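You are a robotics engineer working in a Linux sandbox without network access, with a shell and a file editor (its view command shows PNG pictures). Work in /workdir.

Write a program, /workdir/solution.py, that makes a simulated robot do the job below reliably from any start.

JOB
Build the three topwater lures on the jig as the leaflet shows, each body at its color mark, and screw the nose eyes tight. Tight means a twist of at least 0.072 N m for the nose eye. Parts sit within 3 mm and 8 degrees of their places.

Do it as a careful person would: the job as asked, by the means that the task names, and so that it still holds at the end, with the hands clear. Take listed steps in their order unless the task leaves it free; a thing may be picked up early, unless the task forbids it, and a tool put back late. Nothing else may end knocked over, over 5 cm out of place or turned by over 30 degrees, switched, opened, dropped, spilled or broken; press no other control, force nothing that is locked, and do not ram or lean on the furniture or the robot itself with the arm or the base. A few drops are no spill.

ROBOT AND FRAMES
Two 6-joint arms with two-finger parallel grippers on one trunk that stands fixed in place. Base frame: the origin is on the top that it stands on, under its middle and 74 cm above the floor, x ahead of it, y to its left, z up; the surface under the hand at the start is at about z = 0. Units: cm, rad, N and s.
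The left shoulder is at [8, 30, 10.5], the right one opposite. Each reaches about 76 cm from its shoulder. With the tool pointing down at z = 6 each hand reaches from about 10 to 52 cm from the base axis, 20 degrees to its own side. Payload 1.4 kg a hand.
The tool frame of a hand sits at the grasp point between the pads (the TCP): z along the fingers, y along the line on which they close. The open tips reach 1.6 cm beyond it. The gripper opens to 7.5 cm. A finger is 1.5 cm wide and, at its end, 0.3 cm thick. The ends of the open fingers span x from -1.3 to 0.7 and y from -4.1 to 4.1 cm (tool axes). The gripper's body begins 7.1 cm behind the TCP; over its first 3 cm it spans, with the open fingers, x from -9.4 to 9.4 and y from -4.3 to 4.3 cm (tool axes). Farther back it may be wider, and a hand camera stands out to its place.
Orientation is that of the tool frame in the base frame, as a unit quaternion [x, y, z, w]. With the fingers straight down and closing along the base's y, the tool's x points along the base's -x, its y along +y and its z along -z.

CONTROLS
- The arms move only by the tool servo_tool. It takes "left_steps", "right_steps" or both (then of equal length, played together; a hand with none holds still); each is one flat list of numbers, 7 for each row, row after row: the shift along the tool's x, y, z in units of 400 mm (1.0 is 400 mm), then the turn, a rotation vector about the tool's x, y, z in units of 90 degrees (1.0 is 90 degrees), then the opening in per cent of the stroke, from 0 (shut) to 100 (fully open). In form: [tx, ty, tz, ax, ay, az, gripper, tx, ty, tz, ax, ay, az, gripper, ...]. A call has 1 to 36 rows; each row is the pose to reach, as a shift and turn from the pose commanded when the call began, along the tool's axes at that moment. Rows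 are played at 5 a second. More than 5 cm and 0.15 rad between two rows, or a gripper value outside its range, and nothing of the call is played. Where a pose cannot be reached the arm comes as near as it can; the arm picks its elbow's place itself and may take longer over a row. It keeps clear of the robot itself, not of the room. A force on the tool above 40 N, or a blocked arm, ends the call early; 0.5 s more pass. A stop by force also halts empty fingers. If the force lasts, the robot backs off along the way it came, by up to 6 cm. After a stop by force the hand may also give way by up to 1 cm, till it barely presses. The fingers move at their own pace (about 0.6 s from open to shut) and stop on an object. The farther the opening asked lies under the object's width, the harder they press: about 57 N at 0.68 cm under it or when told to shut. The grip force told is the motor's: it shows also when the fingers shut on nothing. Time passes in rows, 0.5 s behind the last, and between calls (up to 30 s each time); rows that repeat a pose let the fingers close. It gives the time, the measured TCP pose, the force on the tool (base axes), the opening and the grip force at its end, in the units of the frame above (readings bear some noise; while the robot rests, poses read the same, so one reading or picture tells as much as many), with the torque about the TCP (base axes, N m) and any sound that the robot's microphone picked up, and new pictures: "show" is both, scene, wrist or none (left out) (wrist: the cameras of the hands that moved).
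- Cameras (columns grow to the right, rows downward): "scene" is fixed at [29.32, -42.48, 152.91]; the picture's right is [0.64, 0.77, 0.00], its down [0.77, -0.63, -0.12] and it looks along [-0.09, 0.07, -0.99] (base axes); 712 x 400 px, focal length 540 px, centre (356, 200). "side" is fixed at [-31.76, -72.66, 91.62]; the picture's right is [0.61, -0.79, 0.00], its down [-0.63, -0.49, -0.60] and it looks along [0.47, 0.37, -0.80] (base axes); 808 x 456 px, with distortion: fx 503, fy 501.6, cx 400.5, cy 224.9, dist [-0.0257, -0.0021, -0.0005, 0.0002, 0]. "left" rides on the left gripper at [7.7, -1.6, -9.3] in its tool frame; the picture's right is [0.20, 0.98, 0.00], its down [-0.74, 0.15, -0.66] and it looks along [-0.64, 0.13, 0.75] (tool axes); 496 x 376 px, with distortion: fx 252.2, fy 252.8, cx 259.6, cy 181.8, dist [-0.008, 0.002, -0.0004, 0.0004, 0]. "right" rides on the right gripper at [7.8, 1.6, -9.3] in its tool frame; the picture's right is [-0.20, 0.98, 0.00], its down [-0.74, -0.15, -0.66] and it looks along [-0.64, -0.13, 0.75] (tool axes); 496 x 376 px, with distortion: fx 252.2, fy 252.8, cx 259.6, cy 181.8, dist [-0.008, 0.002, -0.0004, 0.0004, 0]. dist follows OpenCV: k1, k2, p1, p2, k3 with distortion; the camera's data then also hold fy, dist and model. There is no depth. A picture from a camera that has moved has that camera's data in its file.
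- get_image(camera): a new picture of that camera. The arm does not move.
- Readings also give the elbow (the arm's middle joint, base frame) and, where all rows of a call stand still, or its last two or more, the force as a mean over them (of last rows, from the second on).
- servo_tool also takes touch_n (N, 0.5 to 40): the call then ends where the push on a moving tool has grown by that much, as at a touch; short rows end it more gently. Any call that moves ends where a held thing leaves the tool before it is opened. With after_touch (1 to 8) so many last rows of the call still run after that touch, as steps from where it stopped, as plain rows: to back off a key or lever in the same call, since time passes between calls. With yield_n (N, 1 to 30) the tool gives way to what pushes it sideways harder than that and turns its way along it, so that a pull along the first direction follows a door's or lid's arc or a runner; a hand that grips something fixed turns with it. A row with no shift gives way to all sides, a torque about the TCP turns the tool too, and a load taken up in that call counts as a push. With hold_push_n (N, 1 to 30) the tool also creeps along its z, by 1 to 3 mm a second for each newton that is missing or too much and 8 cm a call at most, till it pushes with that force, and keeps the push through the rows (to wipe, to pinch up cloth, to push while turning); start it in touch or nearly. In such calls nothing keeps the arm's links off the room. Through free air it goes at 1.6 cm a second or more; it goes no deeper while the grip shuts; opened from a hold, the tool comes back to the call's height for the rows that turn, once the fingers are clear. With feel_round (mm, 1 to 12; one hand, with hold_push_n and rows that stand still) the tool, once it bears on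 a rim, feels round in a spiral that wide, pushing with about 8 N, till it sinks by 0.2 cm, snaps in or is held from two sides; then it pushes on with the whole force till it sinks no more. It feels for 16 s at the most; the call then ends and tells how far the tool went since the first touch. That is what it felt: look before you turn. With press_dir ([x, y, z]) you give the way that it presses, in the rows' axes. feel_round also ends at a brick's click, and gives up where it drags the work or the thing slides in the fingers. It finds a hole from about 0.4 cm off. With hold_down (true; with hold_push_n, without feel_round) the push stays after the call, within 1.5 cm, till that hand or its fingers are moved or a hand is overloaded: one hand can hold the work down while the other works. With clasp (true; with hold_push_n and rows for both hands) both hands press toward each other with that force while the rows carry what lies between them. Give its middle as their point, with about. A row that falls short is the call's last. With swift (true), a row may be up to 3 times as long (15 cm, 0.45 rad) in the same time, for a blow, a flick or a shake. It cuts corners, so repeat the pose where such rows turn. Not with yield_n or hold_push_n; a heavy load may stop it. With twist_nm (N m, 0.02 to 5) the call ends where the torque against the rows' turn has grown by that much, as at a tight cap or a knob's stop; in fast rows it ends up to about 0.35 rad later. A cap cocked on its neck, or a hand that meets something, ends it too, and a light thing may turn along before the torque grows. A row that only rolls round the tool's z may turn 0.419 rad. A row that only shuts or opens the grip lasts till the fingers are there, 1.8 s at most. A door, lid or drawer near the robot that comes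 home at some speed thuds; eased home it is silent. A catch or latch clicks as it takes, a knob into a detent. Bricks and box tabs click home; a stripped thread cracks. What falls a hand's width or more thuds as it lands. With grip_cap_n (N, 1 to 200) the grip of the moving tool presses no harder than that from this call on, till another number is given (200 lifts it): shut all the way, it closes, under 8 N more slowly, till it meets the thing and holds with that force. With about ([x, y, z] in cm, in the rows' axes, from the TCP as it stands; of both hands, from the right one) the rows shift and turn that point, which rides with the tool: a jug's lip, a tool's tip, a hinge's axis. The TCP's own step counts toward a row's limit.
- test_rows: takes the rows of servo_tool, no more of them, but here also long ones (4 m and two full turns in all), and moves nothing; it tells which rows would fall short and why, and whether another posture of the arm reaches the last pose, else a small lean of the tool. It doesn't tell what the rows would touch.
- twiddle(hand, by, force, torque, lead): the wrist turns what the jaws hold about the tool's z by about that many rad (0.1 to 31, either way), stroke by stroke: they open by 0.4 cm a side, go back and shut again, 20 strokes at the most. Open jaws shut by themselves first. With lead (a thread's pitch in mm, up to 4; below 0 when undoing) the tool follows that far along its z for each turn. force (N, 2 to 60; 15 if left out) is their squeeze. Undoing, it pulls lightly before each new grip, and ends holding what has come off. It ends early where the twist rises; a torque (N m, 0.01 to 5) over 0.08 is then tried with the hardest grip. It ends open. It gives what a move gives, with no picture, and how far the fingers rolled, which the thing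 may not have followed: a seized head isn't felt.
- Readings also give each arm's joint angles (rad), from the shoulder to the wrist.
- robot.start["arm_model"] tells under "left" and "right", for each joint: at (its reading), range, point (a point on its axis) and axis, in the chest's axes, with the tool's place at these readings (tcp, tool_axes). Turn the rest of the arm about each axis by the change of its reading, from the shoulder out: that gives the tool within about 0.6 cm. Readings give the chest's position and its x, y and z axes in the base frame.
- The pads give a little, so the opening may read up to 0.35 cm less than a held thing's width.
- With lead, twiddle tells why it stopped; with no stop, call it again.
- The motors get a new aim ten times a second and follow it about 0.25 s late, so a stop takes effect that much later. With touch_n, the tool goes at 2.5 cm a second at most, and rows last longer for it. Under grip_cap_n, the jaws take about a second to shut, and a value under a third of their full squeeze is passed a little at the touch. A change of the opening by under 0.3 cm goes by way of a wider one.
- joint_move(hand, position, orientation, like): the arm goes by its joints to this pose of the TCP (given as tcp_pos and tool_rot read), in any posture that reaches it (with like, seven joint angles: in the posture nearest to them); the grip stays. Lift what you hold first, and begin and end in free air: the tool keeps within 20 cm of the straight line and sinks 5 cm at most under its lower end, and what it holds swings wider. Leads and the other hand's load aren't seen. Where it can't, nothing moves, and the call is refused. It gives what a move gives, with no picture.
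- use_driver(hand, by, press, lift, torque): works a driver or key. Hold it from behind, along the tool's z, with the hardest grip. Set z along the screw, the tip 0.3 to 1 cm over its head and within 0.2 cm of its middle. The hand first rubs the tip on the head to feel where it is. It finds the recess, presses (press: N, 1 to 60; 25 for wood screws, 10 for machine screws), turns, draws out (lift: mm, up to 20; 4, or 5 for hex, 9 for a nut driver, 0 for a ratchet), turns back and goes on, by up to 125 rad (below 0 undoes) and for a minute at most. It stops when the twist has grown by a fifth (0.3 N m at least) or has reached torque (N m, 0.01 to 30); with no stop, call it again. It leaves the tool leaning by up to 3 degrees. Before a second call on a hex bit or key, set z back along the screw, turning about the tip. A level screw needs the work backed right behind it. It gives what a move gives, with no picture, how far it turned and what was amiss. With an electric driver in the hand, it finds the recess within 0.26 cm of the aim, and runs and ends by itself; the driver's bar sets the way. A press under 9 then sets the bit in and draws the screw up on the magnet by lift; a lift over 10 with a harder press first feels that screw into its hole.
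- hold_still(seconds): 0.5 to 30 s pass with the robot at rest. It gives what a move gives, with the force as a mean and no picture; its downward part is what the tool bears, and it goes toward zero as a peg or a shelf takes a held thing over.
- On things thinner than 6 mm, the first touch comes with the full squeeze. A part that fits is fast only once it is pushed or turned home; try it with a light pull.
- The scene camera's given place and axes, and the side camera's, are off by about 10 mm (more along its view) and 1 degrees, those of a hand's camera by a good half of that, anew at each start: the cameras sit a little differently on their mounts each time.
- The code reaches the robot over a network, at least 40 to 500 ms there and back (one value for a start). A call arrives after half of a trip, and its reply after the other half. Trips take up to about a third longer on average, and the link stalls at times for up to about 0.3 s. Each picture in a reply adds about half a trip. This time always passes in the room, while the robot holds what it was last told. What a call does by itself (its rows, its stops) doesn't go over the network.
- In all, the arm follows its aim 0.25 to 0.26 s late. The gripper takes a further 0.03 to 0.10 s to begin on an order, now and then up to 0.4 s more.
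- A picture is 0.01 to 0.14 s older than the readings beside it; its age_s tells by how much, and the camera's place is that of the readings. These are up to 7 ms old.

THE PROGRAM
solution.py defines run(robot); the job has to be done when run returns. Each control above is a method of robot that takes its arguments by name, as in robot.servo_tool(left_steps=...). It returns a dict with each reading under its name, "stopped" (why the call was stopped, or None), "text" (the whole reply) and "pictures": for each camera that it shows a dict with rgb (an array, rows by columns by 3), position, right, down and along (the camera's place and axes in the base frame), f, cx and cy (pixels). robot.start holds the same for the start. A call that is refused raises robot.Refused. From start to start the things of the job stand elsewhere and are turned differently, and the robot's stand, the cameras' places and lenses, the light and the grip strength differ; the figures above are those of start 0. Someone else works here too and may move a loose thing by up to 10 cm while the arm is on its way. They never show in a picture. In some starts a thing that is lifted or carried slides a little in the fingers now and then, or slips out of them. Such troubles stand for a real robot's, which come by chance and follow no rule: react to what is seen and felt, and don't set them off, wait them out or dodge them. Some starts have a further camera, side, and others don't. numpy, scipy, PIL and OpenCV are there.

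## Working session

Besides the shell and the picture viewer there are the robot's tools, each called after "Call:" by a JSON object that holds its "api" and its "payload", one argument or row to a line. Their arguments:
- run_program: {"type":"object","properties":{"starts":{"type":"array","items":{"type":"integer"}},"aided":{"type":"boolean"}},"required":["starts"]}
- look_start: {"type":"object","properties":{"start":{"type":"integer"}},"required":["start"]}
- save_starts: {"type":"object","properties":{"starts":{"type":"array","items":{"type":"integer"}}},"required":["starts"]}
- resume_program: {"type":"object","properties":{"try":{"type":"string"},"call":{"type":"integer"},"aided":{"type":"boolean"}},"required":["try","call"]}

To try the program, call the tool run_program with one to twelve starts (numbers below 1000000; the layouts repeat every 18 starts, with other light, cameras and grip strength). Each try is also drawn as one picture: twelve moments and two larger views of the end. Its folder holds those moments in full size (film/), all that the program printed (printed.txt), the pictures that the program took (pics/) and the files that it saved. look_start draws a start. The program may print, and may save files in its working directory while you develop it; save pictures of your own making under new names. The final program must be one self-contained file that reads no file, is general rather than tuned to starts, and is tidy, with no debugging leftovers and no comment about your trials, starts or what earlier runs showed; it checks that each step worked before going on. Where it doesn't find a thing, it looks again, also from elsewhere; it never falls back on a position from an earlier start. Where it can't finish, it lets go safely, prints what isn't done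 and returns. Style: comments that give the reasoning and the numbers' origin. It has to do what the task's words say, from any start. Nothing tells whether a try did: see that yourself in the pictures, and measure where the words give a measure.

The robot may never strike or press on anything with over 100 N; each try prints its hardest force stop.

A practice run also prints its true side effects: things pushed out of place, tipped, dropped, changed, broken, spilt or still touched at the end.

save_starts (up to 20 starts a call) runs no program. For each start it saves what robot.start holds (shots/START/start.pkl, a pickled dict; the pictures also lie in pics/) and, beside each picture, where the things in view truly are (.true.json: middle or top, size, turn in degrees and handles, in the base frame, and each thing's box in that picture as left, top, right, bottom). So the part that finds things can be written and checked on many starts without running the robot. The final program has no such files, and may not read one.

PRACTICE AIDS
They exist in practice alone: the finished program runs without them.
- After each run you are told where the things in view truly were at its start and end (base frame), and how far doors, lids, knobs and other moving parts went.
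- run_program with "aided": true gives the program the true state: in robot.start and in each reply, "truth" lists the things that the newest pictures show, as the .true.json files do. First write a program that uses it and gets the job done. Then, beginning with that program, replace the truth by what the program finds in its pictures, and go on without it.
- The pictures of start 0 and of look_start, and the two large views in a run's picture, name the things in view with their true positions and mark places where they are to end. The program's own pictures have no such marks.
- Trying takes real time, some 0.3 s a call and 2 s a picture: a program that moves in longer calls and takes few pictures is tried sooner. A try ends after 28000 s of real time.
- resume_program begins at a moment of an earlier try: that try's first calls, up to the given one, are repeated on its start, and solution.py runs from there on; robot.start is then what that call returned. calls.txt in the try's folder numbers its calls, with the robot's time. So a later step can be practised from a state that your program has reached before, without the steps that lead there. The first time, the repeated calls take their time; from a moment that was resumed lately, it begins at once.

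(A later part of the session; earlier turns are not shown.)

```bash
cd /workdir; cat src/10_geom.py src/20_models.py
```

```text
from collections import namedtuple

import cv2
import numpy as np
from numpy.linalg import inv, norm
from scipy.ndimage import gaussian_filter, gaussian_filter1d
from scipy.spatial import ConvexHull
from scipy.spatial.transform import Rotation

# ---------------------------------------------------------------- geometry (cm, rad; poses are 4x4)

UP = np.array([0.0, 0.0, 1.0])
deg = np.radians


def unit(v):
    v = np.asarray(v, float)
    return v / norm(v)


def rotm(v):
    """Rotation matrix of a rotation vector."""
    return cv2.Rodrigues(np.array(v, float))[0]


def rotv(R):
    """Rotation vector of a rotation matrix."""
    return Rotation.from_matrix(R[:3, :3]).as_rotvec()


def pose(R=np.eye(3), p=(0, 0, 0)):
    T = np.eye(4)
    T[:3, :3], T[:3, 3] = R, p
    return T


def shift(x=0.0, y=0.0, z=0.0):
    return pose(p=(x, y, z))


def spin(angle):
    return pose(rotm([0, 0, angle]))


def motion(d):
    """Pose of a six-vector: shift, then rotation vector."""
    return pose(rotm(d[3:]), d[:3])


def six(T):
    return np.r_[T[:3, 3], rotv(T)]


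def apply(T, points):
    return np.asarray(points, float) @ T[:3, :3].T + T[:3, 3]


def heading(T):
    return np.arctan2(T[1, 0], T[0, 0])


def wrap(angle, period=2 * np.pi):
    return (angle + period / 2) % period - period / 2


def between(A, B, t):
    return pose(A[:3, :3] @ rotm(t * rotv(A[:3, :3].T @ B[:3, :3])), (1 - t) * A[:3, 3] + t * B[:3, 3])


def pointing_down(p, yaw, pitch):
    """Tool at p with its camera behind it, facing along yaw, the fingers pitched forward."""
    return pose(rotm([0, 0, yaw]) @ rotm([0, -pitch, 0]) @ np.diag([-1.0, 1.0, -1.0]), p)


def slopes(f, n, step=1e-5):
    """Value and Jacobian of f at the zero vector of length n."""
    f0 = f(np.zeros(n))
    return f0, np.array([(f(e * step) - f0) / step for e in np.eye(n)]).T


# ---------------------------------------------------------------- the things and the hand
# Sizes were measured in calibrated pictures. They describe shapes only: where the jig and the two
# boards stand is found anew in every run.

# Direction in RGB in which a material differs from what usually lies beside it.
TINT = dict(wood=unit([1, 0.2, -1.2]), orange=unit([1, -0.8, -0.7]), green=unit([-1, 2, -1]),
            white=unit([-0.3, 0, 1]), light=unit([1, 1, 1]), black=unit([-1, -1, -1]), red=unit([1, -2, 0]),
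            yellow=unit([0.5, 0.8, -2]), brass=unit([0.5, 0, -2]), any=np.zeros(3))


class Shape:
    """A convex turned shape: radii at heights above its foot."""

    def __init__(self, radii, heights):
        self.profile = np.c_[radii, heights].astype(float)
        self.height = self.profile[-1, 1]
        turn = np.arange(12) * np.pi / 6
        self.planes = planes([[r * np.cos(a), r * np.sin(a), z] for r, z in self.profile for a in turn])

    def radius(self, z):
        return np.interp(z, self.profile[:, 1], self.profile[:, 0])

    def outline(self, eye, n):
        """2n edge samples (point, direction, outward) of the silhouette as seen from eye."""
        pr = np.r_[[[0, self.profile[0, 1]]], self.profile, [[0, self.height]]]
        dr, dz = np.diff(pr, axis=0).T
        # Each conical band turns away from the eye at this angle from the direction to the eye.
        lean = dz * pr[:-1, 0] + dr * (eye[2] - pr[:-1, 1])
        edge = np.arccos(np.clip(lean / np.maximum(dz * np.hypot(*eye[:2]), 1e-9), -1, 1))
        ring = np.repeat(np.arange(1, len(edge)), 2)
        angle = np.repeat(edge, 2)[1:-1]
        rz = pr[ring]
        length = np.hypot(norm(np.diff(rz, axis=0), axis=1) * (np.sin(angle[1:]) > 1e-6), np.diff(angle) * rz[1:, 0])
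        run = np.r_[0, np.cumsum(length)]
        at = (np.arange(n) + 0.5) / n * run[-1]
        k = np.searchsorted(run, at) - 1
        halves = []
        for side in (1, -1):
            ends = []
            for f in ((at - run[k]) / length[k] + e for e in (0, 1e-4)):
                r, z = (rz[k] + f[:, None] * (rz[k + 1] - rz[k])).T
                a = np.arctan2(eye[1], eye[0]) + side * (angle[k] + f * (angle[k + 1] - angle[k]))
                ends.append(np.c_[r * np.cos(a), r * np.sin(a), z])
            along = ends[1] - ends[0]
            halves.append(np.stack([ends[0], along / norm(along, axis=1)[:, None],
                                    ends[0] - UP * pr[1:-1, 1].mean()], 1))
        return np.concatenate(halves)


def planes(points):
    return np.unique(ConvexHull(points).equations.round(6), axis=0)


LONG_BODY = Shape([0.50, 0.87, 1.13, 1.26, 1.34], np.linspace(0, 4.8, 5))
SHORT_BODY = Shape([0.58, 0.81, 1.04, 1.21, 1.335], np.linspace(0, 3.8, 5))
HEAD = Shape([1.32, 1.21, 1.035, 0.79, 0.53], np.linspace(0, 3.0, 5))
BEAD = Shape([0.37, 0.58, 0.66, 0.58, 0.37], np.linspace(0, 1.1, 5))
HUB = Shape([0.55, 0.55], [0, 1.0])
BARREL = Shape([0.62, 0.62, 0.35], [0, 0.9, 1.3])
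COLLAR = Shape([0.72, 0.72, 0.42], [0, 0.84, 1.42])
PEDESTAL = Shape([0.43, 0.43], [0, 0.8])
SHAFT_LENGTH = 12.0     # foot of the collar to the tip
TAIL = 1.4              # the tail eye reaches this far below the collar
ROD = 0.15              # radius of the shaft's rod
BLADE = 2.3             # reach of a propeller's blades
EYE_HEIGHT = 2.6

# Half length, half width and height of the jig and of the two boards.
BLOCKS = dict(jig=(12.5, 3.2, 2.2), tall=(10.0, 9.5, 1.9), small=(10.0, 9.5, 1.9))
NAMES = dict(jig="jig", tall="board of shafts, bodies and heads", small="board of small parts")
SLOTS = dict(white=(-8.5, 0.6), orange=(0.0, 0.6), green=(8.5, 0.6))


class Part:
    """A part stands on a block (host) or is in the hand; place is the pose of its foot in that frame."""

    def __init__(self, kind, shape, tint, host, x, y, z):
        self.kind, self.shape, self.tint, self.host = kind, shape, tint, host
        self.place = shift(x, y, z)
        self.board, self.home = host, self.place
        self.height = dict(shaft=SHAFT_LENGTH, eye=EYE_HEIGHT).get(kind, shape.height)


def stock():
    """All parts as they are laid out on the boards."""
    row = (-6.5, 0.0, 6.5)
    parts = [Part("shaft", COLLAR, "brass", "tall", x, 6.5, 1.9) for x in row]
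    parts += [Part("body", shape, tint, "tall", x, 0, 1.9)
              for x, shape, tint in zip(row, (LONG_BODY, LONG_BODY, SHORT_BODY), ("green", "white", "orange"))]
    parts += [Part("head", HEAD, tint, "tall", x, -6.5, 1.9) for x, tint in zip(row, ("black", "yellow", "red"))]
    parts += [Part("propeller", HUB, None, "small", x, y, 2.7) for x in (0.2, 7.0) for y in (0.5, 6.8)]
    parts += [Part("bead", BEAD, "red", "small", x, -6.5, 2.7) for x in row]
    parts += [Part("eye", BARREL, "brass", "small", -6.8, y, 2.7) for y in (-1.8, 2.5, 6.8)]
    return parts


PEDESTALS = [part.place for part in stock() if part.host == "small"]

# The hand camera's nominal pose in the tool frame, from the data of its pictures.
CAMERA = pose(Rotation.from_matrix(np.array([[-0.2026, 0.9793, -0.001], [-0.739, -0.153, -0.656],
                                             [-0.6427, -0.1324, 0.7546]]).T).as_matrix(), [7.75, 1.6, -9.34])
FINGERTIP = 1.6         # beyond the TCP


def segment(a, b, n, outward, span=(0.08, 0.92)):
    """n edge samples (point, direction, outward) of a straight edge."""
    a, b = np.array(a, float), np.array(b, float)
    t = np.linspace(*span, n)[:, None]
    return np.stack([a + t * (b - a), np.tile(b - a, (n, 1)), np.tile(outward, (n, 1))], 1)


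def finger_edges(width, camera_y):
    """Outline of both fingers in the tool frame; corners are given from the pad's plane outward."""
    tip, tip_out, tip_far = [0.53, 0, 1.522], [0.576, 0.269, 1.586], [-0.683, -0.037, 1.421]
    knee, root_out = [0.585, 0.754, -1.186], [0.59, 2.468, -5.299]
    root_far, root_near = [-5.304, 0.236, -3.756], [0.749, 0.251, -5.902]
    both = []
    for side in (-1, 1):
        e = [segment(tip_out, knee, 10, [0, 1, 0], (0.12, 0.88)), segment(knee, root_out, 16, [0, 1, 0], (0.08, 0.8)),
             segment(tip, tip_out, 3, [0, 0, 1], (0.35, 0.65))]
        if side < 0 or width / 2 > camera_y + 0.3:      # the camera looks onto this finger's pad
            e += [segment(tip, tip_far, 3, [0, -1, 0], (0.3, 0.7)),
                  segment(tip_far, root_far, 22, [0, -1, 0], (0.05, 0.85))]
        elif width / 2 < camera_y - 0.3:
            e.append(segment(tip, root_near, 20, [0, -1, 0], (0.05, 0.8)))
        e = np.concatenate(e)
        e[:, 0, 1] += width / 2
        e[:, :, 1] *= side
        both.append(e)
    return np.concatenate(both)


_KNEE = [[0.6, 0.76, -1.2], [0.6, 0.05, -1.2], [-3, 0.1, -1.2], [-3, 0.76, -1.2]]
FINGER = [planes([[0.6, 0, 1.6], [0.6, 0.28, 1.6], [-0.7, 0, 1.5], [-0.7, 0.28, 1.5]] + _KNEE),
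          planes(_KNEE + [[0.6, 2.5, -5.3], [0.75, 0.2, -5.9], [-5.4, 0.2, -3.8], [-5.4, 2.5, -5.3],
                          [0.75, 3.2, -7.1], [0.75, 0.2, -7.1], [-7, 0.2, -7.1], [-7, 3.2, -7.1]])]
RAIL = planes([[x, y, z] for x in (-8, 0.7) for y in (-7, 7) for z in (-12, -6.6)])
BODY = planes([[x, y, z] for x in (-9.4, 9.4) for y in (-4.3, 4.3) for z in (-16, -7.1)])


def finger_hulls(width):
    hulls = []
    for side in (-1, 1):
        for hull in FINGER:
            hull = hull.copy()
            hull[:, 3] -= hull[:, 1] * width / 2
            hull[:, 1] *= side
            hulls.append(hull)
    return hulls


def hidden(eye, points, hull, margin):
    """Which points lie behind or in a convex hull, grown by margin, as seen from eye."""
    start = hull[:, :3] @ eye + hull[:, 3] - margin
    rate = (points - eye) @ hull[:, :3].T
    t = -start / np.where(np.abs(rate) < 1e-9, 1e-9, rate)
    return np.where(rate < 0, t, 0).max(1) < np.where(rate >= 0, t, 1).min(1).clip(None, 1)


def rectangle(x, y, hx, hy, z, nx, ny, span):
    return np.concatenate([segment([x - hx, y + s * hy, z], [x + hx, y + s * hy, z], nx, [0, s, 0], span)
                           for s in (-1, 1)] +
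                          [segment([x + s * hx, y - hy, z], [x + s * hx, y + hy, z], ny, [s, 0, 0], span)
                           for s in (-1, 1)])


def turned(edges, T):
    return np.stack([apply(T, edges[:, 0]), edges[:, 1] @ T[:3, :3].T, edges[:, 2] @ T[:3, :3].T], 1)


def blade_edges():
    """Outer half of a propeller's blade along +x: an eight-sided plate, twisted by 0.47 rad."""
    t = np.arange(-3, 4) * np.pi / 4
    corners = np.c_[1.41 + 0.87 * np.cos(t), 0.59 * np.sin(t)[:, None] * [np.cos(0.47), np.sin(0.47)] + [-0.02, 0.5]]
    edges = np.concatenate([segment(a, b, 5, (a + b) / 2 - [1.41, 0, 0.5], (0.15, 0.85))
                            for a, b in zip(corners, corners[1:])])
    return edges[edges[:, 0, 0] > 1.2]


def part_edges(part, eye):
    """Edge samples of a single part in its frame."""
    if part.kind != "propeller":
        return part.shape.outline(eye, 24)
    edges = np.concatenate([turned(blade_edges(), spin(angle)) for angle in (0, np.pi)])
    return edges[~hidden(eye, edges[:, 0], HUB.planes, 0.1)]


def block_edges(name, eye, parts):
    """Edge samples and their tints of a block with its parts, less what the parts hide, in its frame."""
    half = BLOCKS[name]
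    groups = []
    for axis in (0, 1):
        for side in (-1, 1):
            out, along = np.eye(3)[axis] * side, np.eye(3)[1 - axis] * half[1 - axis]
            near = eye @ out > half[axis]
            # The jig's foot is lost in its own shadow, so only its far rims count.
            if not (near and name == "jig"):
                middle = out * half[axis] + UP * (0 if near else half[2])
                groups.append((segment(middle - along, middle + along, 24, out, (0.03, 0.97)),
                               "black" if name == "jig" else "wood", None))
    solids = [(p.shape, p.place, p.tint) for p in parts or () if p.host == name]
    if name == "jig":
        for colour, (x, y) in SLOTS.items():
            mark = rectangle(x, -2.0, 1.8, 0.8, half[2], 10, 6, (0.15, 0.85))
            groups.append((mark, "light" if colour == "white" else colour, None))
            groups.append((rectangle(x, y, 0.75, 0.2, half[2], 4, 0, (0.25, 0.75)), "black", None))
    if name == "small" and parts:
        solids += [(PEDESTAL, T @ shift(z=-0.8), "black") for T in PEDESTALS]
    for i, (shape, T, tint) in enumerate(solids):
        if tint:
            groups.append((turned(shape.outline(apply(inv(T), eye), 18 if shape.height > 2 else 8), T), tint, i))
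    edges = np.concatenate([g[0] for g in groups])
    tints = np.concatenate([np.tile(TINT[g[1]], (len(g[0]), 1)) for g in groups])
    owner = np.concatenate([[g[2]] * len(g[0]) for g in groups])
    seen = np.ones(len(edges), bool)
    for i, (shape, T, _) in enumerate(solids):
        back = inv(T)
        seen &= ~hidden(apply(back, eye), apply(back, edges[:, 0]), shape.planes, 0.05) | (owner == i)
    return edges[seen], tints[seen]
```

```bash
cd /workdir; cat src/30_vision.py src/35_scene.py src/40_arm.py
```

```text
# ---------------------------------------------------------------- pictures

def contrast(step, tint):
    """Size of a step in RGB along a tint; where the tint is zero, any change of colour counts."""
    return np.where(tint.any(-1), (step * tint).sum(-1), norm(step, axis=-1))


class Picture:
    """One picture with its lens; points are in the camera's frame."""

    def __init__(self, data):
        self.rgb = data["rgb"].astype(np.float32)
        self.gradients = {}
        self.focal = np.array([data["f"], data.get("fy", data["f"])])
        self.centre = np.array([data["cx"], data["cy"]])
        self.dist = np.array(data.get("dist", np.zeros(5)))
        axes = np.array([data["right"], data["down"], data["along"]]).T
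        self.told = pose(Rotation.from_matrix(axes).as_matrix(), data["position"])

    def project(self, points):
        z = np.maximum(points[..., 2], 0.5)
        x, y, k = points[..., 0] / z, points[..., 1] / z, self.dist
        r = np.minimum(x * x + y * y, 4)
        g = 1 + k[0] * r + k[1] * r * r
        return self.centre + self.focal * np.stack([x * g + 2 * k[2] * x * y + k[3] * (r + 2 * x * x),
                                                    y * g + 2 * k[3] * x * y + k[2] * (r + 2 * y * y)], -1)

    def inside(self, uv, margin=3):
        return ((uv > margin) & (uv < np.array(self.rgb.shape[1::-1]) - 1 - margin)).all(-1)

    def sample(self, uv, image=None):
        uv = uv.astype(np.float32)
        return cv2.remap(self.rgb if image is None else image, uv[..., 0], uv[..., 1], cv2.INTER_LINEAR,
                         borderMode=cv2.BORDER_REPLICATE)

    def normals(self, edges):
        """Pixels and outward pixel normals of edge samples."""
        uv = self.project(edges[:, 0])
        along = self.project(edges[:, 0] + 1e-3 * edges[:, 1]) - uv
        n = along[:, ::-1] * [-1, 1] / (norm(along, axis=1)[:, None] + 1e-12)
        return uv, n * np.sign(((self.project(edges[:, 0] + 1e-3 * edges[:, 2]) - uv) * n).sum(1))[:, None]

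    def scan(self, uv, n, tints, reach):
        """Offset along n, within reach pixels, at which the tint drops most, and the size of that drop."""
        t = np.arange(-reach - 3, reach + 3.01, 0.5)
        line = uv[:, None] + t[None, :, None] * n[:, None]
        profile = sum(self.sample(line + o * (n[:, ::-1] * [1, -1])[:, None]) for o in (-1, 0, 1)) / 3
        drop = contrast(-2 * gaussian_filter1d(profile, 1.4, axis=1, order=1)[:, 5:-5], tints[:, None])
        t = t[5:-5]
        peak = (drop[:, 1:-1] > drop[:, :-2]) & (drop[:, 1:-1] >= drop[:, 2:])
        i = np.argmax(np.where(peak, drop[:, 1:-1] * np.exp(-0.5 * (t[1:-1] / reach) ** 2), -1), 1) + 1
        k = np.arange(len(uv))
        a, b, c = drop[k, i - 1], drop[k, i], drop[k, i + 1]
        return t[i] + 0.25 * (a - c) / np.minimum(a - 2 * b + c, -1e-6), np.where(peak[k, i - 1], b, 0)

    def support(self, uv, n, tints, blur):
        """How well the picture bears out the edges, for each of many trial placings uv[trial, sample]."""
        if blur not in self.gradients:
            soft = cv2.GaussianBlur(self.rgb, (0, 0), blur)
            self.gradients[blur] = [cv2.Sobel(soft, -1, *d) / 8 for d in ((1, 0), (0, 1))]
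        gx, gy = (self.sample(uv, g) for g in self.gradients[blur])
        drop = contrast(-gx * n[..., :1] - gy * n[..., 1:], tints)
        return (np.clip(drop, 0, 12 / blur) * self.inside(uv)).sum(-1)


EDGE_NOISE = 0.5    # px; single edges fit to about 0.15 px, but the errors of neighbours are alike

# The unknowns, what the picture tells about them, and the numbers of edge samples that fit and that are in view.
Fit = namedtuple("Fit", "d information good count")


def fit_edges(picture, model, placing, prior, reaches, start=None):
    """Fits a model's edges to the picture, looking for them within ever fewer pixels (reaches).

    placing(d) is the pose of the model in the camera's frame for unknowns d, whose prior mean is zero
    and covariance prior. model(T) gives the edges and tints in view at pose T.
    """
    d = np.zeros(len(prior)) if start is None else start.copy()
    firm = inv(prior)
    for reach in reaches:
        T = placing(d)
        edges, tints = model(T)
        if len(edges) < 4:
            return Fit(d, 0 * firm, 0, len(edges))
        uv, n = picture.normals(turned(edges, T))
        offset, strength = picture.scan(uv, n, tints, reach)
        found = strength > 4        # grey levels a pixel: about twice the grain
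        points, n, goal = edges[found, 0], n[found], (uv + offset[:, None] * n)[found]
        for _ in range(3):
            miss, J = slopes(lambda e: ((picture.project(apply(placing(d + e), points)) - goal) * n).sum(1), len(d))
            weight = 1 / (1 + (miss / (0.2 * reach)) ** 2) / EDGE_NOISE ** 2
            information = J.T @ (J * weight[:, None])
            d = d - np.linalg.solve(information + firm, J.T @ (weight * miss) + firm @ d)
    return Fit(d, information, int((np.abs(miss) < 0.8).sum()), len(edges))


def match(picture, model, placing, prior):
    """Like fit_edges, but finds the model anywhere within three spreads of the prior."""
    size = len(prior)
    edges, tints = model(placing(np.zeros(size)))
    if len(edges) < 8:
        return Fit(np.zeros(size), 0 * prior, 0, len(edges))
    root = np.linalg.cholesky(prior)
    points, flow = slopes(lambda e: apply(placing(root @ e), edges[:, 0]).ravel(), size)
    pixel_flow = slopes(lambda e: picture.project((points + flow @ e).reshape(-1, 3)).ravel(), size)[1]
    _, pixels, ways = np.linalg.svd(pixel_flow / np.sqrt(len(edges)), full_matrices=False)
    if pixels[0] < 2:
        return fit_edges(picture, model, placing, prior, [r for r in (6, 4, 3, 2, 2) if r < 2.5 + 3 * pixels[0]])

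    # The three directions that move the picture most are searched in steps of about 3 px,
    # and the three best places that lie well apart are refined.
    axes = [np.linspace(-3, 3, 2 * int(min(14, p + 0.5)) + 1) * (p > 0.5) for p in pixels[:3]]
    grid = np.stack(np.meshgrid(*axes), -1).reshape(-1, 3)
    normals = picture.normals(turned(edges, placing(np.zeros(size))))[1]
    support = np.concatenate([
        picture.support(picture.project((points + some @ ways[:3] @ flow.T).reshape(len(some), -1, 3)), normals, tints, 2.2)
        for some in np.array_split(grid, len(grid) // 1000 + 1)])
    reaches = (9, 6, 4, 3, 2) if pixels[0] > 9 else (4, 3, 2, 2)
    fits = []
    for _ in range(3):
        best = grid[support.argmax()]
        fits.append(fit_edges(picture, model, placing, prior, reaches, root @ (best @ ways[:3])))
        support[norm((grid - best) * pixels[:3], axis=1) < 1.2 * reaches[0]] = 0
    return max(fits, key=lambda fit: fit.good - 0.5 * fit.d @ inv(prior) @ fit.d)

def find_from_above(picture, name, parts, allowed):
    """Rough place (x, y, yaw) of a block in the fixed camera's picture, among the places allowed(x, y, yaw).

    The bare block is slid over a top view of the table; its best matches are then tried with the parts
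    on them, which tell the two boards, and the sides of a board, apart.
    """
    step, pad = 0.5, 30
    x, y = np.meshgrid(np.arange(-25, 85, step), np.arange(-105, 45, step), indexing="ij")
    uv = picture.project(apply(inv(picture.told), np.stack([x, y, 0 * x + BLOCKS[name][2]], -1)))
    gx, gy = np.gradient(cv2.GaussianBlur(picture.sample(uv), (0, 0), 1.0), axis=(0, 1))
    x, y = x[pad:-pad, pad:-pad], y[pad:-pad, pad:-pad]
    edges, tints = block_edges(name, 150 * UP, None)
    yaws = np.radians(np.arange(0, 360, 4))
    score = np.zeros((len(yaws),) + x.shape, np.float32)
    for layer, yaw in zip(score, yaws):
        drops = {}
        for (point, _, out), tint in zip(turned(edges, spin(yaw)), tints):
            key = (*out, *tint)
            if key not in drops:
                drops[key] = np.clip(-(gx * out[0] + gy * out[1]) @ tint, 0, 12)
            i, j = np.round(point[:2] / step).astype(int) + pad
            layer += drops[key][i:i + x.shape[0], j:j + x.shape[1]]
        layer *= allowed(x, y, yaw)
    best = (0, None)
    nudges = np.stack(np.meshgrid(*[np.linspace(-1.2, 1.2, 9)] * 2, [0]), -1).reshape(-1, 1, 3)
    for _ in range(10):
        k, i, j = np.unravel_index(score.argmax(), score.shape)
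        if score[k, i, j] <= 0:
            break
        score[np.abs(wrap(yaws - yaws[k])) < 0.5, max(i - 10, 0):i + 10, max(j - 10, 0):j + 10] = 0
        for yaw in yaws[k] + np.radians([-3, -1.5, 0, 1.5, 3]):
            T = shift(x[i, j], y[i, j]) @ spin(yaw)
            edges, tints = block_edges(name, apply(inv(T), picture.told[:3, 3]), parts)
            n = picture.normals(turned(edges, inv(picture.told) @ T))[1]
            uv = picture.project(apply(inv(picture.told), apply(T, edges[:, 0]) + nudges))
            support = picture.support(uv, n, tints, 1.0) / len(edges)
            if support.max() > best[0]:
                best = (support.max(), np.r_[T[:2, 3] + nudges[support.argmax(), 0, :2], yaw])
    LOG("above", name, best)  # DEV
    return best[1]


# ---------------------------------------------------------------- the arm

class Chain:
    """Kinematics of the right arm as its motors read it."""
    MOVING = [0, 1, 3, 4, 5, 6]     # the third entry of the readings is a joint without travel

    def __init__(self, start):
        model, chest = start["arm_model"]["right"], np.array(start["chest position"])
        self.rest = np.array(model["at"])[self.MOVING]
        self.limits = np.array(model["range"])[self.MOVING]
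        self.points = np.array(model["point"])[self.MOVING] + chest
        self.axes = np.array([unit(a) for a in np.array(model["axis"])[self.MOVING]])
        self.tool = pose(Rotation.from_matrix(np.array(model["tool_axes"]).T).as_matrix(), model["tcp"] + chest)

    def forward(self, q):
        """Tool pose and Jacobian."""
        R, t = np.eye(3), np.zeros(3)
        points, axes = np.empty((6, 3)), np.empty((6, 3))
        for i in range(6):
            points[i], axes[i] = R @ self.points[i] + t, R @ self.axes[i]
            R = R @ rotm(self.axes[i] * (q[i] - self.rest[i]))
            t = points[i] - R @ self.points[i]
        T = pose(R, t) @ self.tool
        return T, np.vstack([np.cross(axes, T[:3, 3] - points).T, axes.T])

    def polar(self, p):
        """Distance and bearing of a point from the first joint."""
        x, y = p[:2] - self.points[0, :2]
        return np.hypot(x, y), np.arctan2(y, x)

    def inverse(self, T, q=None):
        """Joint angles for a pose, or None."""
        if q is None:
            q = np.r_[self.polar(T[:3, 3])[1], 0.3, 1.5, 1.2, np.pi / 2, 0]
            q[5] = self.axes[5, 2] * wrap(heading(T) + np.pi - q[0])
        scale = np.r_[1, 1, 1, 20, 20, 20]      # 1 rad counts as 20 cm
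        for _ in range(40):
            now, J = self.forward(q)
            miss = np.r_[T[:3, 3] - now[:3, 3], rotv(T @ inv(now))] * scale
            if np.abs(miss).max() < 1e-3:
                return q
            J = J * scale[:, None]
            step = np.linalg.solve(J.T @ J + 0.01 * np.eye(6), J.T @ miss)
            q = q + step * min(1, 0.4 / np.abs(step).max())
        return None

    def room(self, q):
        """How far the joints are from their limits."""
        return -1.0 if q is None else np.minimum(q - self.limits[:, 0], self.limits[:, 1] - q).min()


class Survey:
    """Kalman filter over what the motors do not tell and over the places of the three blocks.

    The true tool pose is modelled as: stand * chain(angles + offsets + sag) * tool * rest, where rest
    takes up what the other terms miss near the present posture.
    """
    OFFSET, SAG, TOOL, STAND, REST = slice(0, 6), slice(6, 12), slice(12, 18), slice(18, 21), slice(21, 27)
    BLOCK = dict(jig=slice(27, 30), tall=slice(30, 33), small=slice(33, 36))
    REST_SPREAD = np.r_[[0.06] * 3, [0.004] * 3]

    def __init__(self, chain):
        self.chain = chain
        self.x = np.zeros(36)
        self.x[self.STAND] = -0.45, 0, -0.02    # the stand bows under the arm's weight
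        self.cov = np.diag(np.r_[1e-4, 0.025, 0.025, 0.025, 0.025, 0.06, [0.02] * 6, [0.2] * 3, [0.015] * 3,
                                 0.4, 0.012, 0.012, self.REST_SPREAD, [1] * 9] ** 2)
        self.last = np.eye(4)

    def tool(self, q, x=None):
        x = self.x if x is None else x
        lever = self.chain.forward(q)[1][2] / 40    # of a weight at the tool, in units of 40 cm
        bent = self.chain.forward(q + x[self.OFFSET] + x[self.SAG] * lever)[0]
        return motion(np.r_[0, 0, x[self.STAND], 0]) @ bent @ motion(x[self.TOOL]) @ motion(x[self.REST])

    def angles(self, T, q=None):
        """Motor angles at which the tool truly is at T, or None."""
        q = self.chain.inverse(T, q)
        for _ in range(3):
            if q is not None:
                q = self.chain.inverse(self.chain.forward(q)[0] @ inv(self.tool(q)) @ T, q)
        return q

    def block(self, name, x=None):
        bx, by, yaw = (self.x if x is None else x)[self.BLOCK[name]]
        return shift(bx, by) @ spin(yaw)

    def reset(self, name, place, spread):
        k = self.BLOCK[name]
        self.x[k] = place
        self.cov[k, :] = self.cov[:, k] = 0
        self.cov[k, k] = np.diag(np.square(spread))

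    def loosen(self, name, slack):
        """A block may have slid by about slack, and turned so that its corners move as much."""
        k = self.BLOCK[name]
        self.cov[k, k] += np.diag(np.square([slack, slack, slack / 14]))

    def moved_to(self, q):
        """What was learnt about the last posture fades over some 15 cm or 0.75 rad."""
        here = self.chain.forward(q)[0]
        way = six(inv(self.last) @ here)
        keep = np.exp(-(0.3 + norm(way[:3]) + 20 * norm(way[3:])) / 15)
        self.last, k = here, self.REST
        self.x[k] *= keep
        self.cov[k, :] *= keep
        self.cov[:, k] *= keep
        self.cov[k, k] += np.diag(self.REST_SPREAD ** 2 * (1 - keep ** 2))

    def expect(self, name, q):
        """Pose of a block in the tool frame, with the Jacobian of a small motion ahead of that pose."""
        def seen(e):
            return inv(self.tool(q, self.x + e)) @ self.block(name, self.x + e)
        T = seen(0)
        return T, slopes(lambda e: six(seen(e) @ inv(T)), len(self.x))[1]

    def learn(self, J, d, information):
        """Takes in a fit that moved the expected pose by d under the prior J cov J'."""
        prior = J @ self.cov @ J.T
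        gain = self.cov @ J.T @ inv(prior)
        self.x += gain @ d
        self.cov -= gain @ (prior - inv(inv(prior) + information)) @ gain.T
        self.cov = (self.cov + self.cov.T) / 2


class Stuck(Exception):
    """A step did not work out."""


class Moved(Stuck):
    """A block is not where it was; the argument is its name."""


class Arm:
    """The right arm with its camera. It is moved in motor angles, so that each joint's friction can be allowed for."""
    # From the readings of slow moves (rad): a joint can rest up to PLAY from its aim, and trails it by LAG.
    PLAY = np.array([0.006, 0.018, 0.02, 0.014, 0.013, 0.012])
    LAG = np.array([0.0035, 0.008, 0.0095, 0.0085, 0.0075, 0.0065])

    def __init__(self, robot):
        self.robot = robot
        self.chain = Chain(robot.start)
        self.survey = Survey(self.chain)
        self.mount = CAMERA
        self.note(robot.start)
        # Rows count from the robot's own aim. It is known exactly only after a move by the joints.
        self.aim, self.aim_known, self.opening = self.q, False, 7.5

    def note(self, reply):
        read = pose(Rotation.from_quat(reply["right_tool_rot"]).as_matrix(), reply["right_tcp_pos"])
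        if "right" in reply.get("pictures", {}):
            self.picture = Picture(reply["pictures"]["right"])
            read = self.picture.told @ inv(CAMERA)      # the same reading with one more digit
        self.q = self.chain.inverse(read, np.array(reply["right_joint angles"])[Chain.MOVING])
        self.width = reply["right_width"]
        self.twist = np.dot(reply["right_moment"], UP)

    @property
    def pose(self):
        return self.survey.tool(self.q)

    def call(self, control, **arguments):
        try:
            reply = control(**arguments)
        except self.robot.Refused as refusal:
            raise Stuck(f"a move was refused: {refusal}")
        self.note(reply)
        if reply["stopped"] or "out of reach" in reply["text"]:
            self.aim, self.aim_known = self.q, False
            raise Stuck(reply["stopped"] or "the arm fell short")

    def play(self, aims, opening=None, look=False, **options):
        """Plays a list of aims, five a second."""
        self.opening = self.opening if opening is None else opening
        aims = np.clip(aims, self.chain.limits[:, 0] + 0.003, self.chain.limits[:, 1] - 0.003)
        scale = np.r_[[40] * 3, [np.pi / 2] * 3]
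        for k in range(0, len(aims), 36):
            back = inv(self.chain.forward(self.aim)[0])
            rows = [np.r_[six(back @ self.chain.forward(q)[0]) / scale, min(self.opening / 0.075, 100)]
                    for q in aims[k:k + 36]]
            self.call(self.robot.servo_tool, right_steps=np.ravel(rows).tolist(),
                      show="wrist" if look and k + 36 >= len(aims) else "none", **options)
            self.aim = aims[k + len(rows) - 1]

    def angles(self, T, near):
        q = self.survey.angles(T, near)
        if self.chain.room(q) < 0:
            raise Stuck("a pose is out of reach")
        return q

    def go(self, *poses, settle=False, **options):
        """Goes along straight lines, by up to 3 cm and 0.12 rad a row."""
        path = [self.aim]
        for T in poses:
            A, B = (self.chain.forward(q)[0] for q in (path[-1], self.angles(T, path[-1])))
            way = six(inv(A) @ B)
            n = int(max(norm(way[:3]) / 3, norm(way[3:]) / 0.12)) + 1
            for i in range(1, n + 1):
                path.append(self.chain.inverse(between(A, B, i / n), path[-1]))
                if self.chain.room(path[-1]) < 0:
                    raise Stuck("a way is out of reach")
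        end = path[-1]
        if settle:      # a dying wobble leaves each joint in the middle of its play
            path += [end + f * self.PLAY for f in (1, -1, 0.7, -0.7, 0.4, -0.4)]
        self.play(path[1:] + [end], **options)

    def jump(self, T):
        """Goes by the joints; for free air only."""
        q = self.angles(T, self.q)
        told = self.chain.forward(q)[0]
        self.call(self.robot.joint_move, hand="right", position=told[:3, 3].tolist(),
                  orientation=Rotation.from_matrix(told[:3, :3]).as_quat().tolist())
        self.aim, self.aim_known = q, True

    def creep(self, T, step=0.4, **options):
        """A short move in which each joint's aim leads it by its lag. Pressing on something gives about 10 N a cm."""
        miss, lead = self.angles(T, self.q) - self.q, self.aim - self.q
        pulling = lead * np.sign(miss) > 0.6 * self.LAG
        lead = np.where(pulling, np.clip(lead, -2 * self.LAG, 2 * self.LAG), np.sign(miss) * self.LAG)
        lead = np.where(np.abs(miss) < 0.0012, 0.7 * np.clip(self.aim - self.q, -self.LAG, self.LAG), lead)
        way = six(inv(self.pose) @ T)
        n = int(max(norm(way[:3]) / step, norm(way[3:]) / 0.05)) + 1
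        self.play([self.q + lead + miss * i / n for i in range(1, n + 1)], **options)

    def fine(self, T, point, tolerance, tries=3):
        """Creeps till a point of the tool frame is within tolerance of where T has it."""
        for _ in range(tries):
            if norm(apply(T, point) - apply(self.pose, point)) > tolerance:
                self.creep(T)

    def trace(self, poses, **options):
        """Follows a list of close poses, one a row, each joint's aim leading it by its lag."""
        q, lead, aims = self.q, np.clip(self.aim - self.q, -self.LAG, self.LAG), []
        for T in poses:
            new = self.angles(T, q)
            lead = np.where(np.abs(new - q) > (0.0008 if aims else 0.003), np.sign(new - q) * self.LAG, lead)
            q = new
            aims.append(q + lead)
        self.play(aims, **options)

    def grip(self, opening, **options):
        self.play([self.aim] * 2, opening, **options)
```

```bash
cd /workdir; cat src/50_sight.py src/60_plan.py src/90_dev.py dev/full.py dev/build.sh
```

```text
# ---------------------------------------------------------------- seeing with the hand camera

class Sight:
    """Finds the blocks and single parts in the newest picture of the hand camera."""

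    def __init__(self, arm, parts):
        self.arm, self.parts, self.survey = arm, parts, arm.survey

    def calibrate(self):
        """Finds how the camera truly sits on the hand from the outline of the fingers. Tells whether it did."""
        arm, picture = self.arm, self.arm.picture
        edges = finger_edges(arm.width, CAMERA[1, 3])
        tints = np.tile(TINT["black"], (len(edges), 1))
        seen = turned(edges, inv(CAMERA))
        r = np.arange(-1.5, 1.51, 0.1)      # the mount is off by about 0.5 cm and 0.5 degrees
        trials = np.stack(np.meshgrid(r, r, r[::2]), -1).reshape(-1, 3)
        score = picture.support(picture.project(seen[None, :, 0] - trials[:, None]), picture.normals(seen)[1], tints, 2)
        fit = fit_edges(picture, lambda T: (edges, tints), lambda d: inv(CAMERA @ motion(d)),
                        np.diag(np.r_[[0.5] * 3, [0.008] * 3] ** 2), (6, 4, 3, 2, 2), np.r_[trials[score.argmax()], 0, 0, 0])
        LOG("calibrate", fit.good, fit.count, fit.d)  # DEV
        arm.mount = CAMERA @ motion(fit.d)
        return fit.good > 0.6 * fit.count

    def in_view(self, points, skip=None):
        """Which points of the tool frame the camera sees past the fingers and the held part."""
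        arm = self.arm
        eye, local = arm.mount[:3, 3], apply(inv(arm.mount), points)
        seen = (local[:, 2] > 2) & arm.picture.inside(arm.picture.project(local))
        for hull in finger_hulls(arm.width) + [RAIL]:
            seen &= ~hidden(eye, points, hull, 0.1)
        for part in self.parts:
            if part.host == "hand" and part is not skip:
                back = inv(part.place)
                seen &= ~hidden(apply(back, eye), apply(back, points), part.shape.planes, 0.15)
        return seen

    def block(self, name, slack=0.0):
        """Fits a block that may have slid by about slack, and updates the survey. Tells whether it was found."""
        arm = self.arm
        self.survey.moved_to(arm.q)
        self.survey.loosen(name, slack)
        expected, J = self.survey.expect(name, arm.q)
        prior = J @ self.survey.cov @ J.T
        to_camera = inv(arm.mount)

        def placing(d):
            return to_camera @ motion(d) @ expected

        def model(T):
            edges, tints = block_edges(name, inv(T)[:3, 3], self.parts)
            seen = self.in_view(apply(arm.mount @ T, edges[:, 0]))
            return edges[seen], tints[seen]

        fit = match(arm.picture, model, placing, prior)
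        surprise = fit.d @ inv(prior) @ fit.d
        LOG(f"block {name} {fit.good}/{fit.count} slack {slack} surprise {surprise:.1f} d {fit.d.round(3)}")  # DEV
        DRAW(arm.picture, placing(fit.d), model, name)  # DEV
        # Shadows and stripes spoil up to half of the edges. The wider the search, the more fit by chance.
        enough = 0.6 if np.trace(prior[:3, :3]) > 0.5 ** 2 else 0.45
        if fit.good < max(16, enough * fit.count) or surprise > 50:
            return False
        self.survey.learn(J, fit.d, fit.information)
        return True

    def outline(self, part, moved, spread):
        """Fits a single part whose pose in the tool frame is moved(d), d having the given spread."""
        arm = self.arm
        to_camera = inv(arm.mount)

        def model(T):
            edges = part_edges(part, inv(T)[:3, 3])
            edges = edges[self.in_view(apply(arm.mount @ T, edges[:, 0]), part)]
            return edges, np.tile(TINT["any"], (len(edges), 1))

        return match(arm.picture, model, lambda d: to_camera @ moved(d), np.diag(np.square(spread)))

    def held(self, part):
        """Corrects the place of the held part if it has slid, or rolled about the line between the pads."""
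        def moved(d):
            return motion(np.r_[d[:3], 0, d[3], 0]) @ part.place

        still = self.outline(part, moved, [0.01, 0.03, 0.01, 0.002])
        slid = self.outline(part, moved, [0.2, 0.03, 0.3, 0.05])
        LOG("heldfit", part.kind, still.good, slid.good, slid.count, slid.d)  # DEV
        # The place at which it was gripped is more exact than one picture, so it takes clear evidence.
        if slid.good > max(1.3 * still.good + 4, 0.5 * slid.count):
            LOG("SLID")  # DEV
            part.place = moved(slid.d * [1, 0, 1, 1])

    def standing(self, part):
        """Tells whether a part is seen at its place on its block."""
        T = inv(self.arm.pose) @ self.survey.block(part.host) @ part.place
        fit = self.outline(part, lambda d: T @ motion(np.r_[d[:3], 0, 0, d[3]]), [0.06, 0.06, 0.04, 0.07])
        LOG("standing", part.kind, part.tint, part.host, fit.good, fit.count, fit.d)  # DEV
        STAND(self, part)  # DEV
        return fit.good > max(6, 0.4 * fit.count)

# ---------------------------------------------------------------- where the hand may go

class Planner:
    """Keeps the hand clear of the parts and of the robot, and chooses grasps."""

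    def __init__(self, arm, parts):
        self.arm, self.parts, self.survey, self.chain = arm, parts, arm.survey, arm.chain

    def world(self, part):
        return self.survey.block(part.host) @ part.place

    @staticmethod
    def balls(part):
        """Balls (centre, radius) that fill a part, in its frame."""
        z = np.arange(-TAIL if part.kind == "shaft" else 0, part.height + 0.01, 0.5)
        radius = np.where(z <= part.shape.height, part.shape.radius(z), 0.75 if part.kind == "eye" else ROD)
        out = [[0, 0, h, r] for h, r in zip(z, radius)]
        if part.kind == "propeller":
            out += [[x, 0, 0.5, 0.5] for x in (-1.9, -1.1, 1.1, 1.9)]
        return np.array(out, float)

    def obstacles(self, skip=()):
        out = [[[0, 0, z, 5.5 if z < 7 else 3] for z in range(0, 50, 3)]]       # the mast
        for part in self.parts:
            if part.host in BLOCKS and part not in skip:
                balls = self.balls(part)
                out.append(np.c_[apply(self.world(part), balls[:, :3]), balls[:, 3]])
        return np.concatenate(out)

    def clearance(self, T, width, obstacles):
        """Gaps from the obstacles to the fingers and to the gripper's body, at least."""
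        local = apply(inv(T), obstacles[:, :3])
        gaps = [((local @ hull[:, :3].T + hull[:, 3]).max(1) - obstacles[:, 3]).min()
                for hull in finger_hulls(width) + [BODY]]
        return min(gaps[:4]), gaps[4]

    def reachable(self, T):
        """Room in rad to the joints' limits; below zero also where the camera would meet the shoulder."""
        q = self.survey.angles(T)
        room = self.chain.room(q)
        if room > 0:
            # test_rows refuses poses with the camera within about 6.5 cm of the shoulder.
            shoulder = apply(shift(*self.chain.points[0]) @ spin(q[0] - self.chain.rest[0]),
                             self.chain.points[1] - self.chain.points[0])
            room = min(room, (norm(apply(T, CAMERA[:3, 3]) - shoulder) - 7.6) / 10)
        return room

    def margin(self, T, width, obstacles):
        """How comfortable a pose is: 1 is enough, below 0 it is out of reach or touches something."""
        fingers, body = self.clearance(T, width, obstacles)
        gaps = min(fingers / 0.8, body / 1.0)
        return gaps if gaps < 0 else min(gaps, self.reachable(T) / 0.05)

    def at(self, r, bearing, z, yaw):
        """The least pitched pose at this place, or else nearer, that is well in reach.

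        The wrist's limit lets an upright hand get only some 16 cm high; a pitched one gets higher and farther.
        """
        for radius in np.arange(r, 13, -3):
            p = np.r_[self.chain.points[0, :2] + radius * np.array([np.cos(bearing), np.sin(bearing)]), z]
            for pitch in deg([0, 5, 10, 14, 18, 22, 26, 30, 35]):
                if self.reachable(pointing_down(p, yaw, pitch)) > 0.05:
                    return pointing_down(p, yaw, pitch)
        raise Stuck("a place is out of reach")

    def cruise(self):
        """Height at which the fingertips and the held part pass 1.5 cm over all the parts."""
        hang = max([FINGERTIP] + [norm(apply(p.place, self.balls(p)[0, :3])) for p in self.parts if p.host == "hand"])
        return max(self.world(p)[2, 3] + p.height for p in self.parts if p.host in BLOCKS) + hang + 1.5

    def lifted(self, T, height):
        """T moved straight up toward a height, as far as it stays in reach."""
        for z in np.arange(height - T[2, 3], 0.5, -1.0):
            if self.reachable(shift(z=z) @ T) > 0.03:
                return shift(z=z) @ T
        return T

    def way_up(self, T):
        """Poses that lead from T straight up and then in to where the hand can swing round."""
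        height = self.cruise()
        r, bearing = self.chain.polar(T[:3, 3])
        yaw = bearing + np.clip(wrap(heading(T) + np.pi - bearing), -0.5, 0.5)
        way = [self.lifted(T, height), self.at(max(r, 17), bearing, height, yaw)]
        # Tall things such as the leaflet stand beyond the work, so the hand swings within 28 cm.
        return way + ([self.at(28, bearing, height, yaw)] if r > 30 else [])

    def travel(self, T, **options):
        """Goes to T over all the parts; both ends must be free above."""
        arm = self.arm
        up, down = self.way_up(arm.pose), self.way_up(T)
        if not arm.aim_known:
            arm.go(*up)
            arm.jump(up[-1])
            up = up[-1:]
        qa, qb = self.survey.angles(up[-1]), self.survey.angles(down[-1])
        n = int(np.abs(qb - qa).max() / 0.3) + 1
        arm.go(*up, *[self.survey.tool(qa + (qb - qa) * i / n) for i in range(1, n)], *down[::-1], T, **options)

    def grasp(self, part, goal, style):
        """Chooses how to take a part so that it can also be put on at goal, the pose of its foot.

        Returns the tool's pose in the part's frame and the turn about the part's axis at the goal.
        """
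        here, obstacles = self.world(part), self.obstacles(skip=[part])
        best = (-9, None, None)

        def yaws(T, turns):
            return [a for a in turns if abs(wrap(heading(T) + a - self.chain.polar(T[:3, 3])[1])) < 1.75]

        def rate(T, grip, lifts):
            tools = [shift(z=z) @ T @ grip for z in lifts]
            aside = abs(wrap(heading(tools[0]) + np.pi - self.chain.polar(T[:3, 3])[1]))
            return min(1, *(self.margin(tool, style.opening, obstacles) for tool in tools)) - 0.1 * aside

        circle = deg(np.arange(0, 360, 10))
        sides = deg(np.r_[style.sides, np.add(style.sides, 180)])
        for pitch in deg(style.pitches):
            grips = {a: pointing_down(UP * style.height, a, pitch) for a in np.r_[circle, sides]}
            taking = {a: rate(here, grips[a], (0, style.lift)) for a in yaws(here, sides)}
            if max(taking.values(), default=-1) < 0:
                continue
            putting = {b: rate(goal, grips[b], style.travel) for b in yaws(goal, circle)}
            for a, first in taking.items():
                for b, second in putting.items():
                    if part.kind == "shaft" and abs(wrap(b - a, np.pi)) > 0.01:     # the tail eye must meet the slot
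                        continue
                    score = min(first, second) + 0.2 * max(first, second) - 0.5 * pitch
                    if score > best[0]:
                        best = (score, grips[a], b - a)
            if best[0] > 0.8:
                break
        LOG("grasp", part.kind, part.tint, round(best[0], 2), best[1] is not None and np.degrees([np.arccos(-best[1][2, 2]), wrap(heading(here @ best[1]) + np.pi), wrap(heading(goal @ best[1]) + best[2] + np.pi)]).round())  # DEV
        if best[0] < -0.1:
            raise Stuck(f"no way to take the {part.kind}")
        return best[1:]


import pickle, time
np.set_printoptions(precision=3, suppress=True, linewidth=170)
class Stream:
    def append(s, e):
        with open('log.pkl', 'ab') as f: pickle.dump(e, f)
DEV = dict(n=0, log=Stream(), robot=None, t=0, where={})
def LOG(*a):
    with open('log.txt', 'a') as f: print(f"[{DEV['n']}]", *a, file=f)
def DRAW(picture, T, model, tag):
    DEV['log'].append(('draw', DEV['n'], tag, picture.project(apply(T, model(T)[0][:, 0]))))
class Spy:
    def __init__(s, r):
        s.r = r; s.Refused = r.Refused; DEV['robot'] = s; s.start = dict(r.start)
        s.truth = s.start.get('truth')
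        DEV['log'].append(('start', 0, s.start)); LOG('wall', time.strftime('%H:%M:%S'))
    def __getattr__(s, k):
        def f(**kw):
            out = getattr(s.r, k)(**kw)
            DEV['n'] += 1; DEV['log'].append((k, DEV['n'], kw, out)); DEV['t'] = out.get('time', DEV['t'])
            if out.get('pictures') and 'truth' in out: s.truth = out['truth']
            extra = [l for l in out['text'].split('\n') if not l.startswith(('left_', 'right_', 'chest', 'time', 'right joints allow', 'left joints allow', 'taken'))]
            if extra: LOG(k, extra)
            return out
        return f
def TRUTH(name): return [t for t in DEV['robot'].truth if t['name'] == name]
def seed_from_truth(survey):
    j = TRUTH('lure jig')[0]; a = TRUTH('white lure body')[0]; p = TRUTH('propeller')
    by = np.radians(p[0]['yaw']); B = np.mean([t['centre'] for t in p], 0) + rotm([0, 0, by]) @ [-3.6, -3.65, 0]
    for n, c, y in (('jig', j['centre'], j['yaw']), ('tall', a['centre'], a['yaw']), ('small', B, p[0]['yaw'])):
        survey.reset(n, [c[0], c[1], np.radians(y)], [1, 1, 0.04])

def T_(n): LOG(n, [(t['centre'], t['yaw'], t['tilt']) for t in TRUTH(n)])
def dev_run(robot, main):
    robot = Spy(robot)
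    try: main(robot)
    except Exception:
        import traceback; LOG(traceback.format_exc()[-700:])
    LOG('wall', time.strftime('%H:%M:%S'), DEV['t'])
NAME = dict(shaft='shaft', propeller='propeller', bead='bead', body='body', head='head', eye='nose')
def near(name, p):
    c = [t for t in DEV['robot'].truth or [] if name in t['name']]
    return min(c, key=lambda t: norm(np.array(t['centre']) - p)) if c else None
def HELD(job, part, tag):
    """predicted centre vs truth, both relative to the jig (or the board at the pick)"""
    mid = 5.3 if part.kind == 'shaft' else part.height / 2
    P = apply(job.arm.pose @ part.place, [0, 0, mid]); j = near('jig', P)
    if j and tag not in ('gripped', 'lifted'): P = apply(shift(*j['centre'][:2]) @ spin(np.radians(j['yaw'])) @ inv(job.survey.block('jig')), P)
    t = near(NAME[part.kind], P)
    LOG('held', tag, part.kind, 'w', job.arm.width, t and ((np.array(t['centre']) - P).round(2), 'yaw', round(wrap(t['yaw'] - np.degrees(heading(job.arm.pose @ part.place)), 180)), 'tilt', t['tilt']))
    DEV['log'].append(('held', DEV['n'], tag, part.kind, part.tint, part.height, part.place.copy(), job.arm.mount, job.arm.width, job.arm.pose, job.survey.block('jig')))
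def STAND(s, part):
    DEV['log'].append(('stand', DEV['n'], s.parts.index(part), [(p.host, p.place.copy()) for p in s.parts], s.arm.mount, s.arm.width, s.arm.pose, s.survey.x.copy()))

real_run = run
def main(robot):
    try: real_run(robot); LOG('END')
    finally: robot.get_image(camera='right'); robot.get_image(camera='scene')
def run(robot): dev_run(robot, main)
#!/bin/bash
# dev/build.sh exp  -> solution.py = src + dev tail
cd /workdir; cat src/[1-8]*.py src/90_dev.py dev/$1.py > solution.py; python3 -c "import ast;ast.parse(open('solution.py').read())"
```

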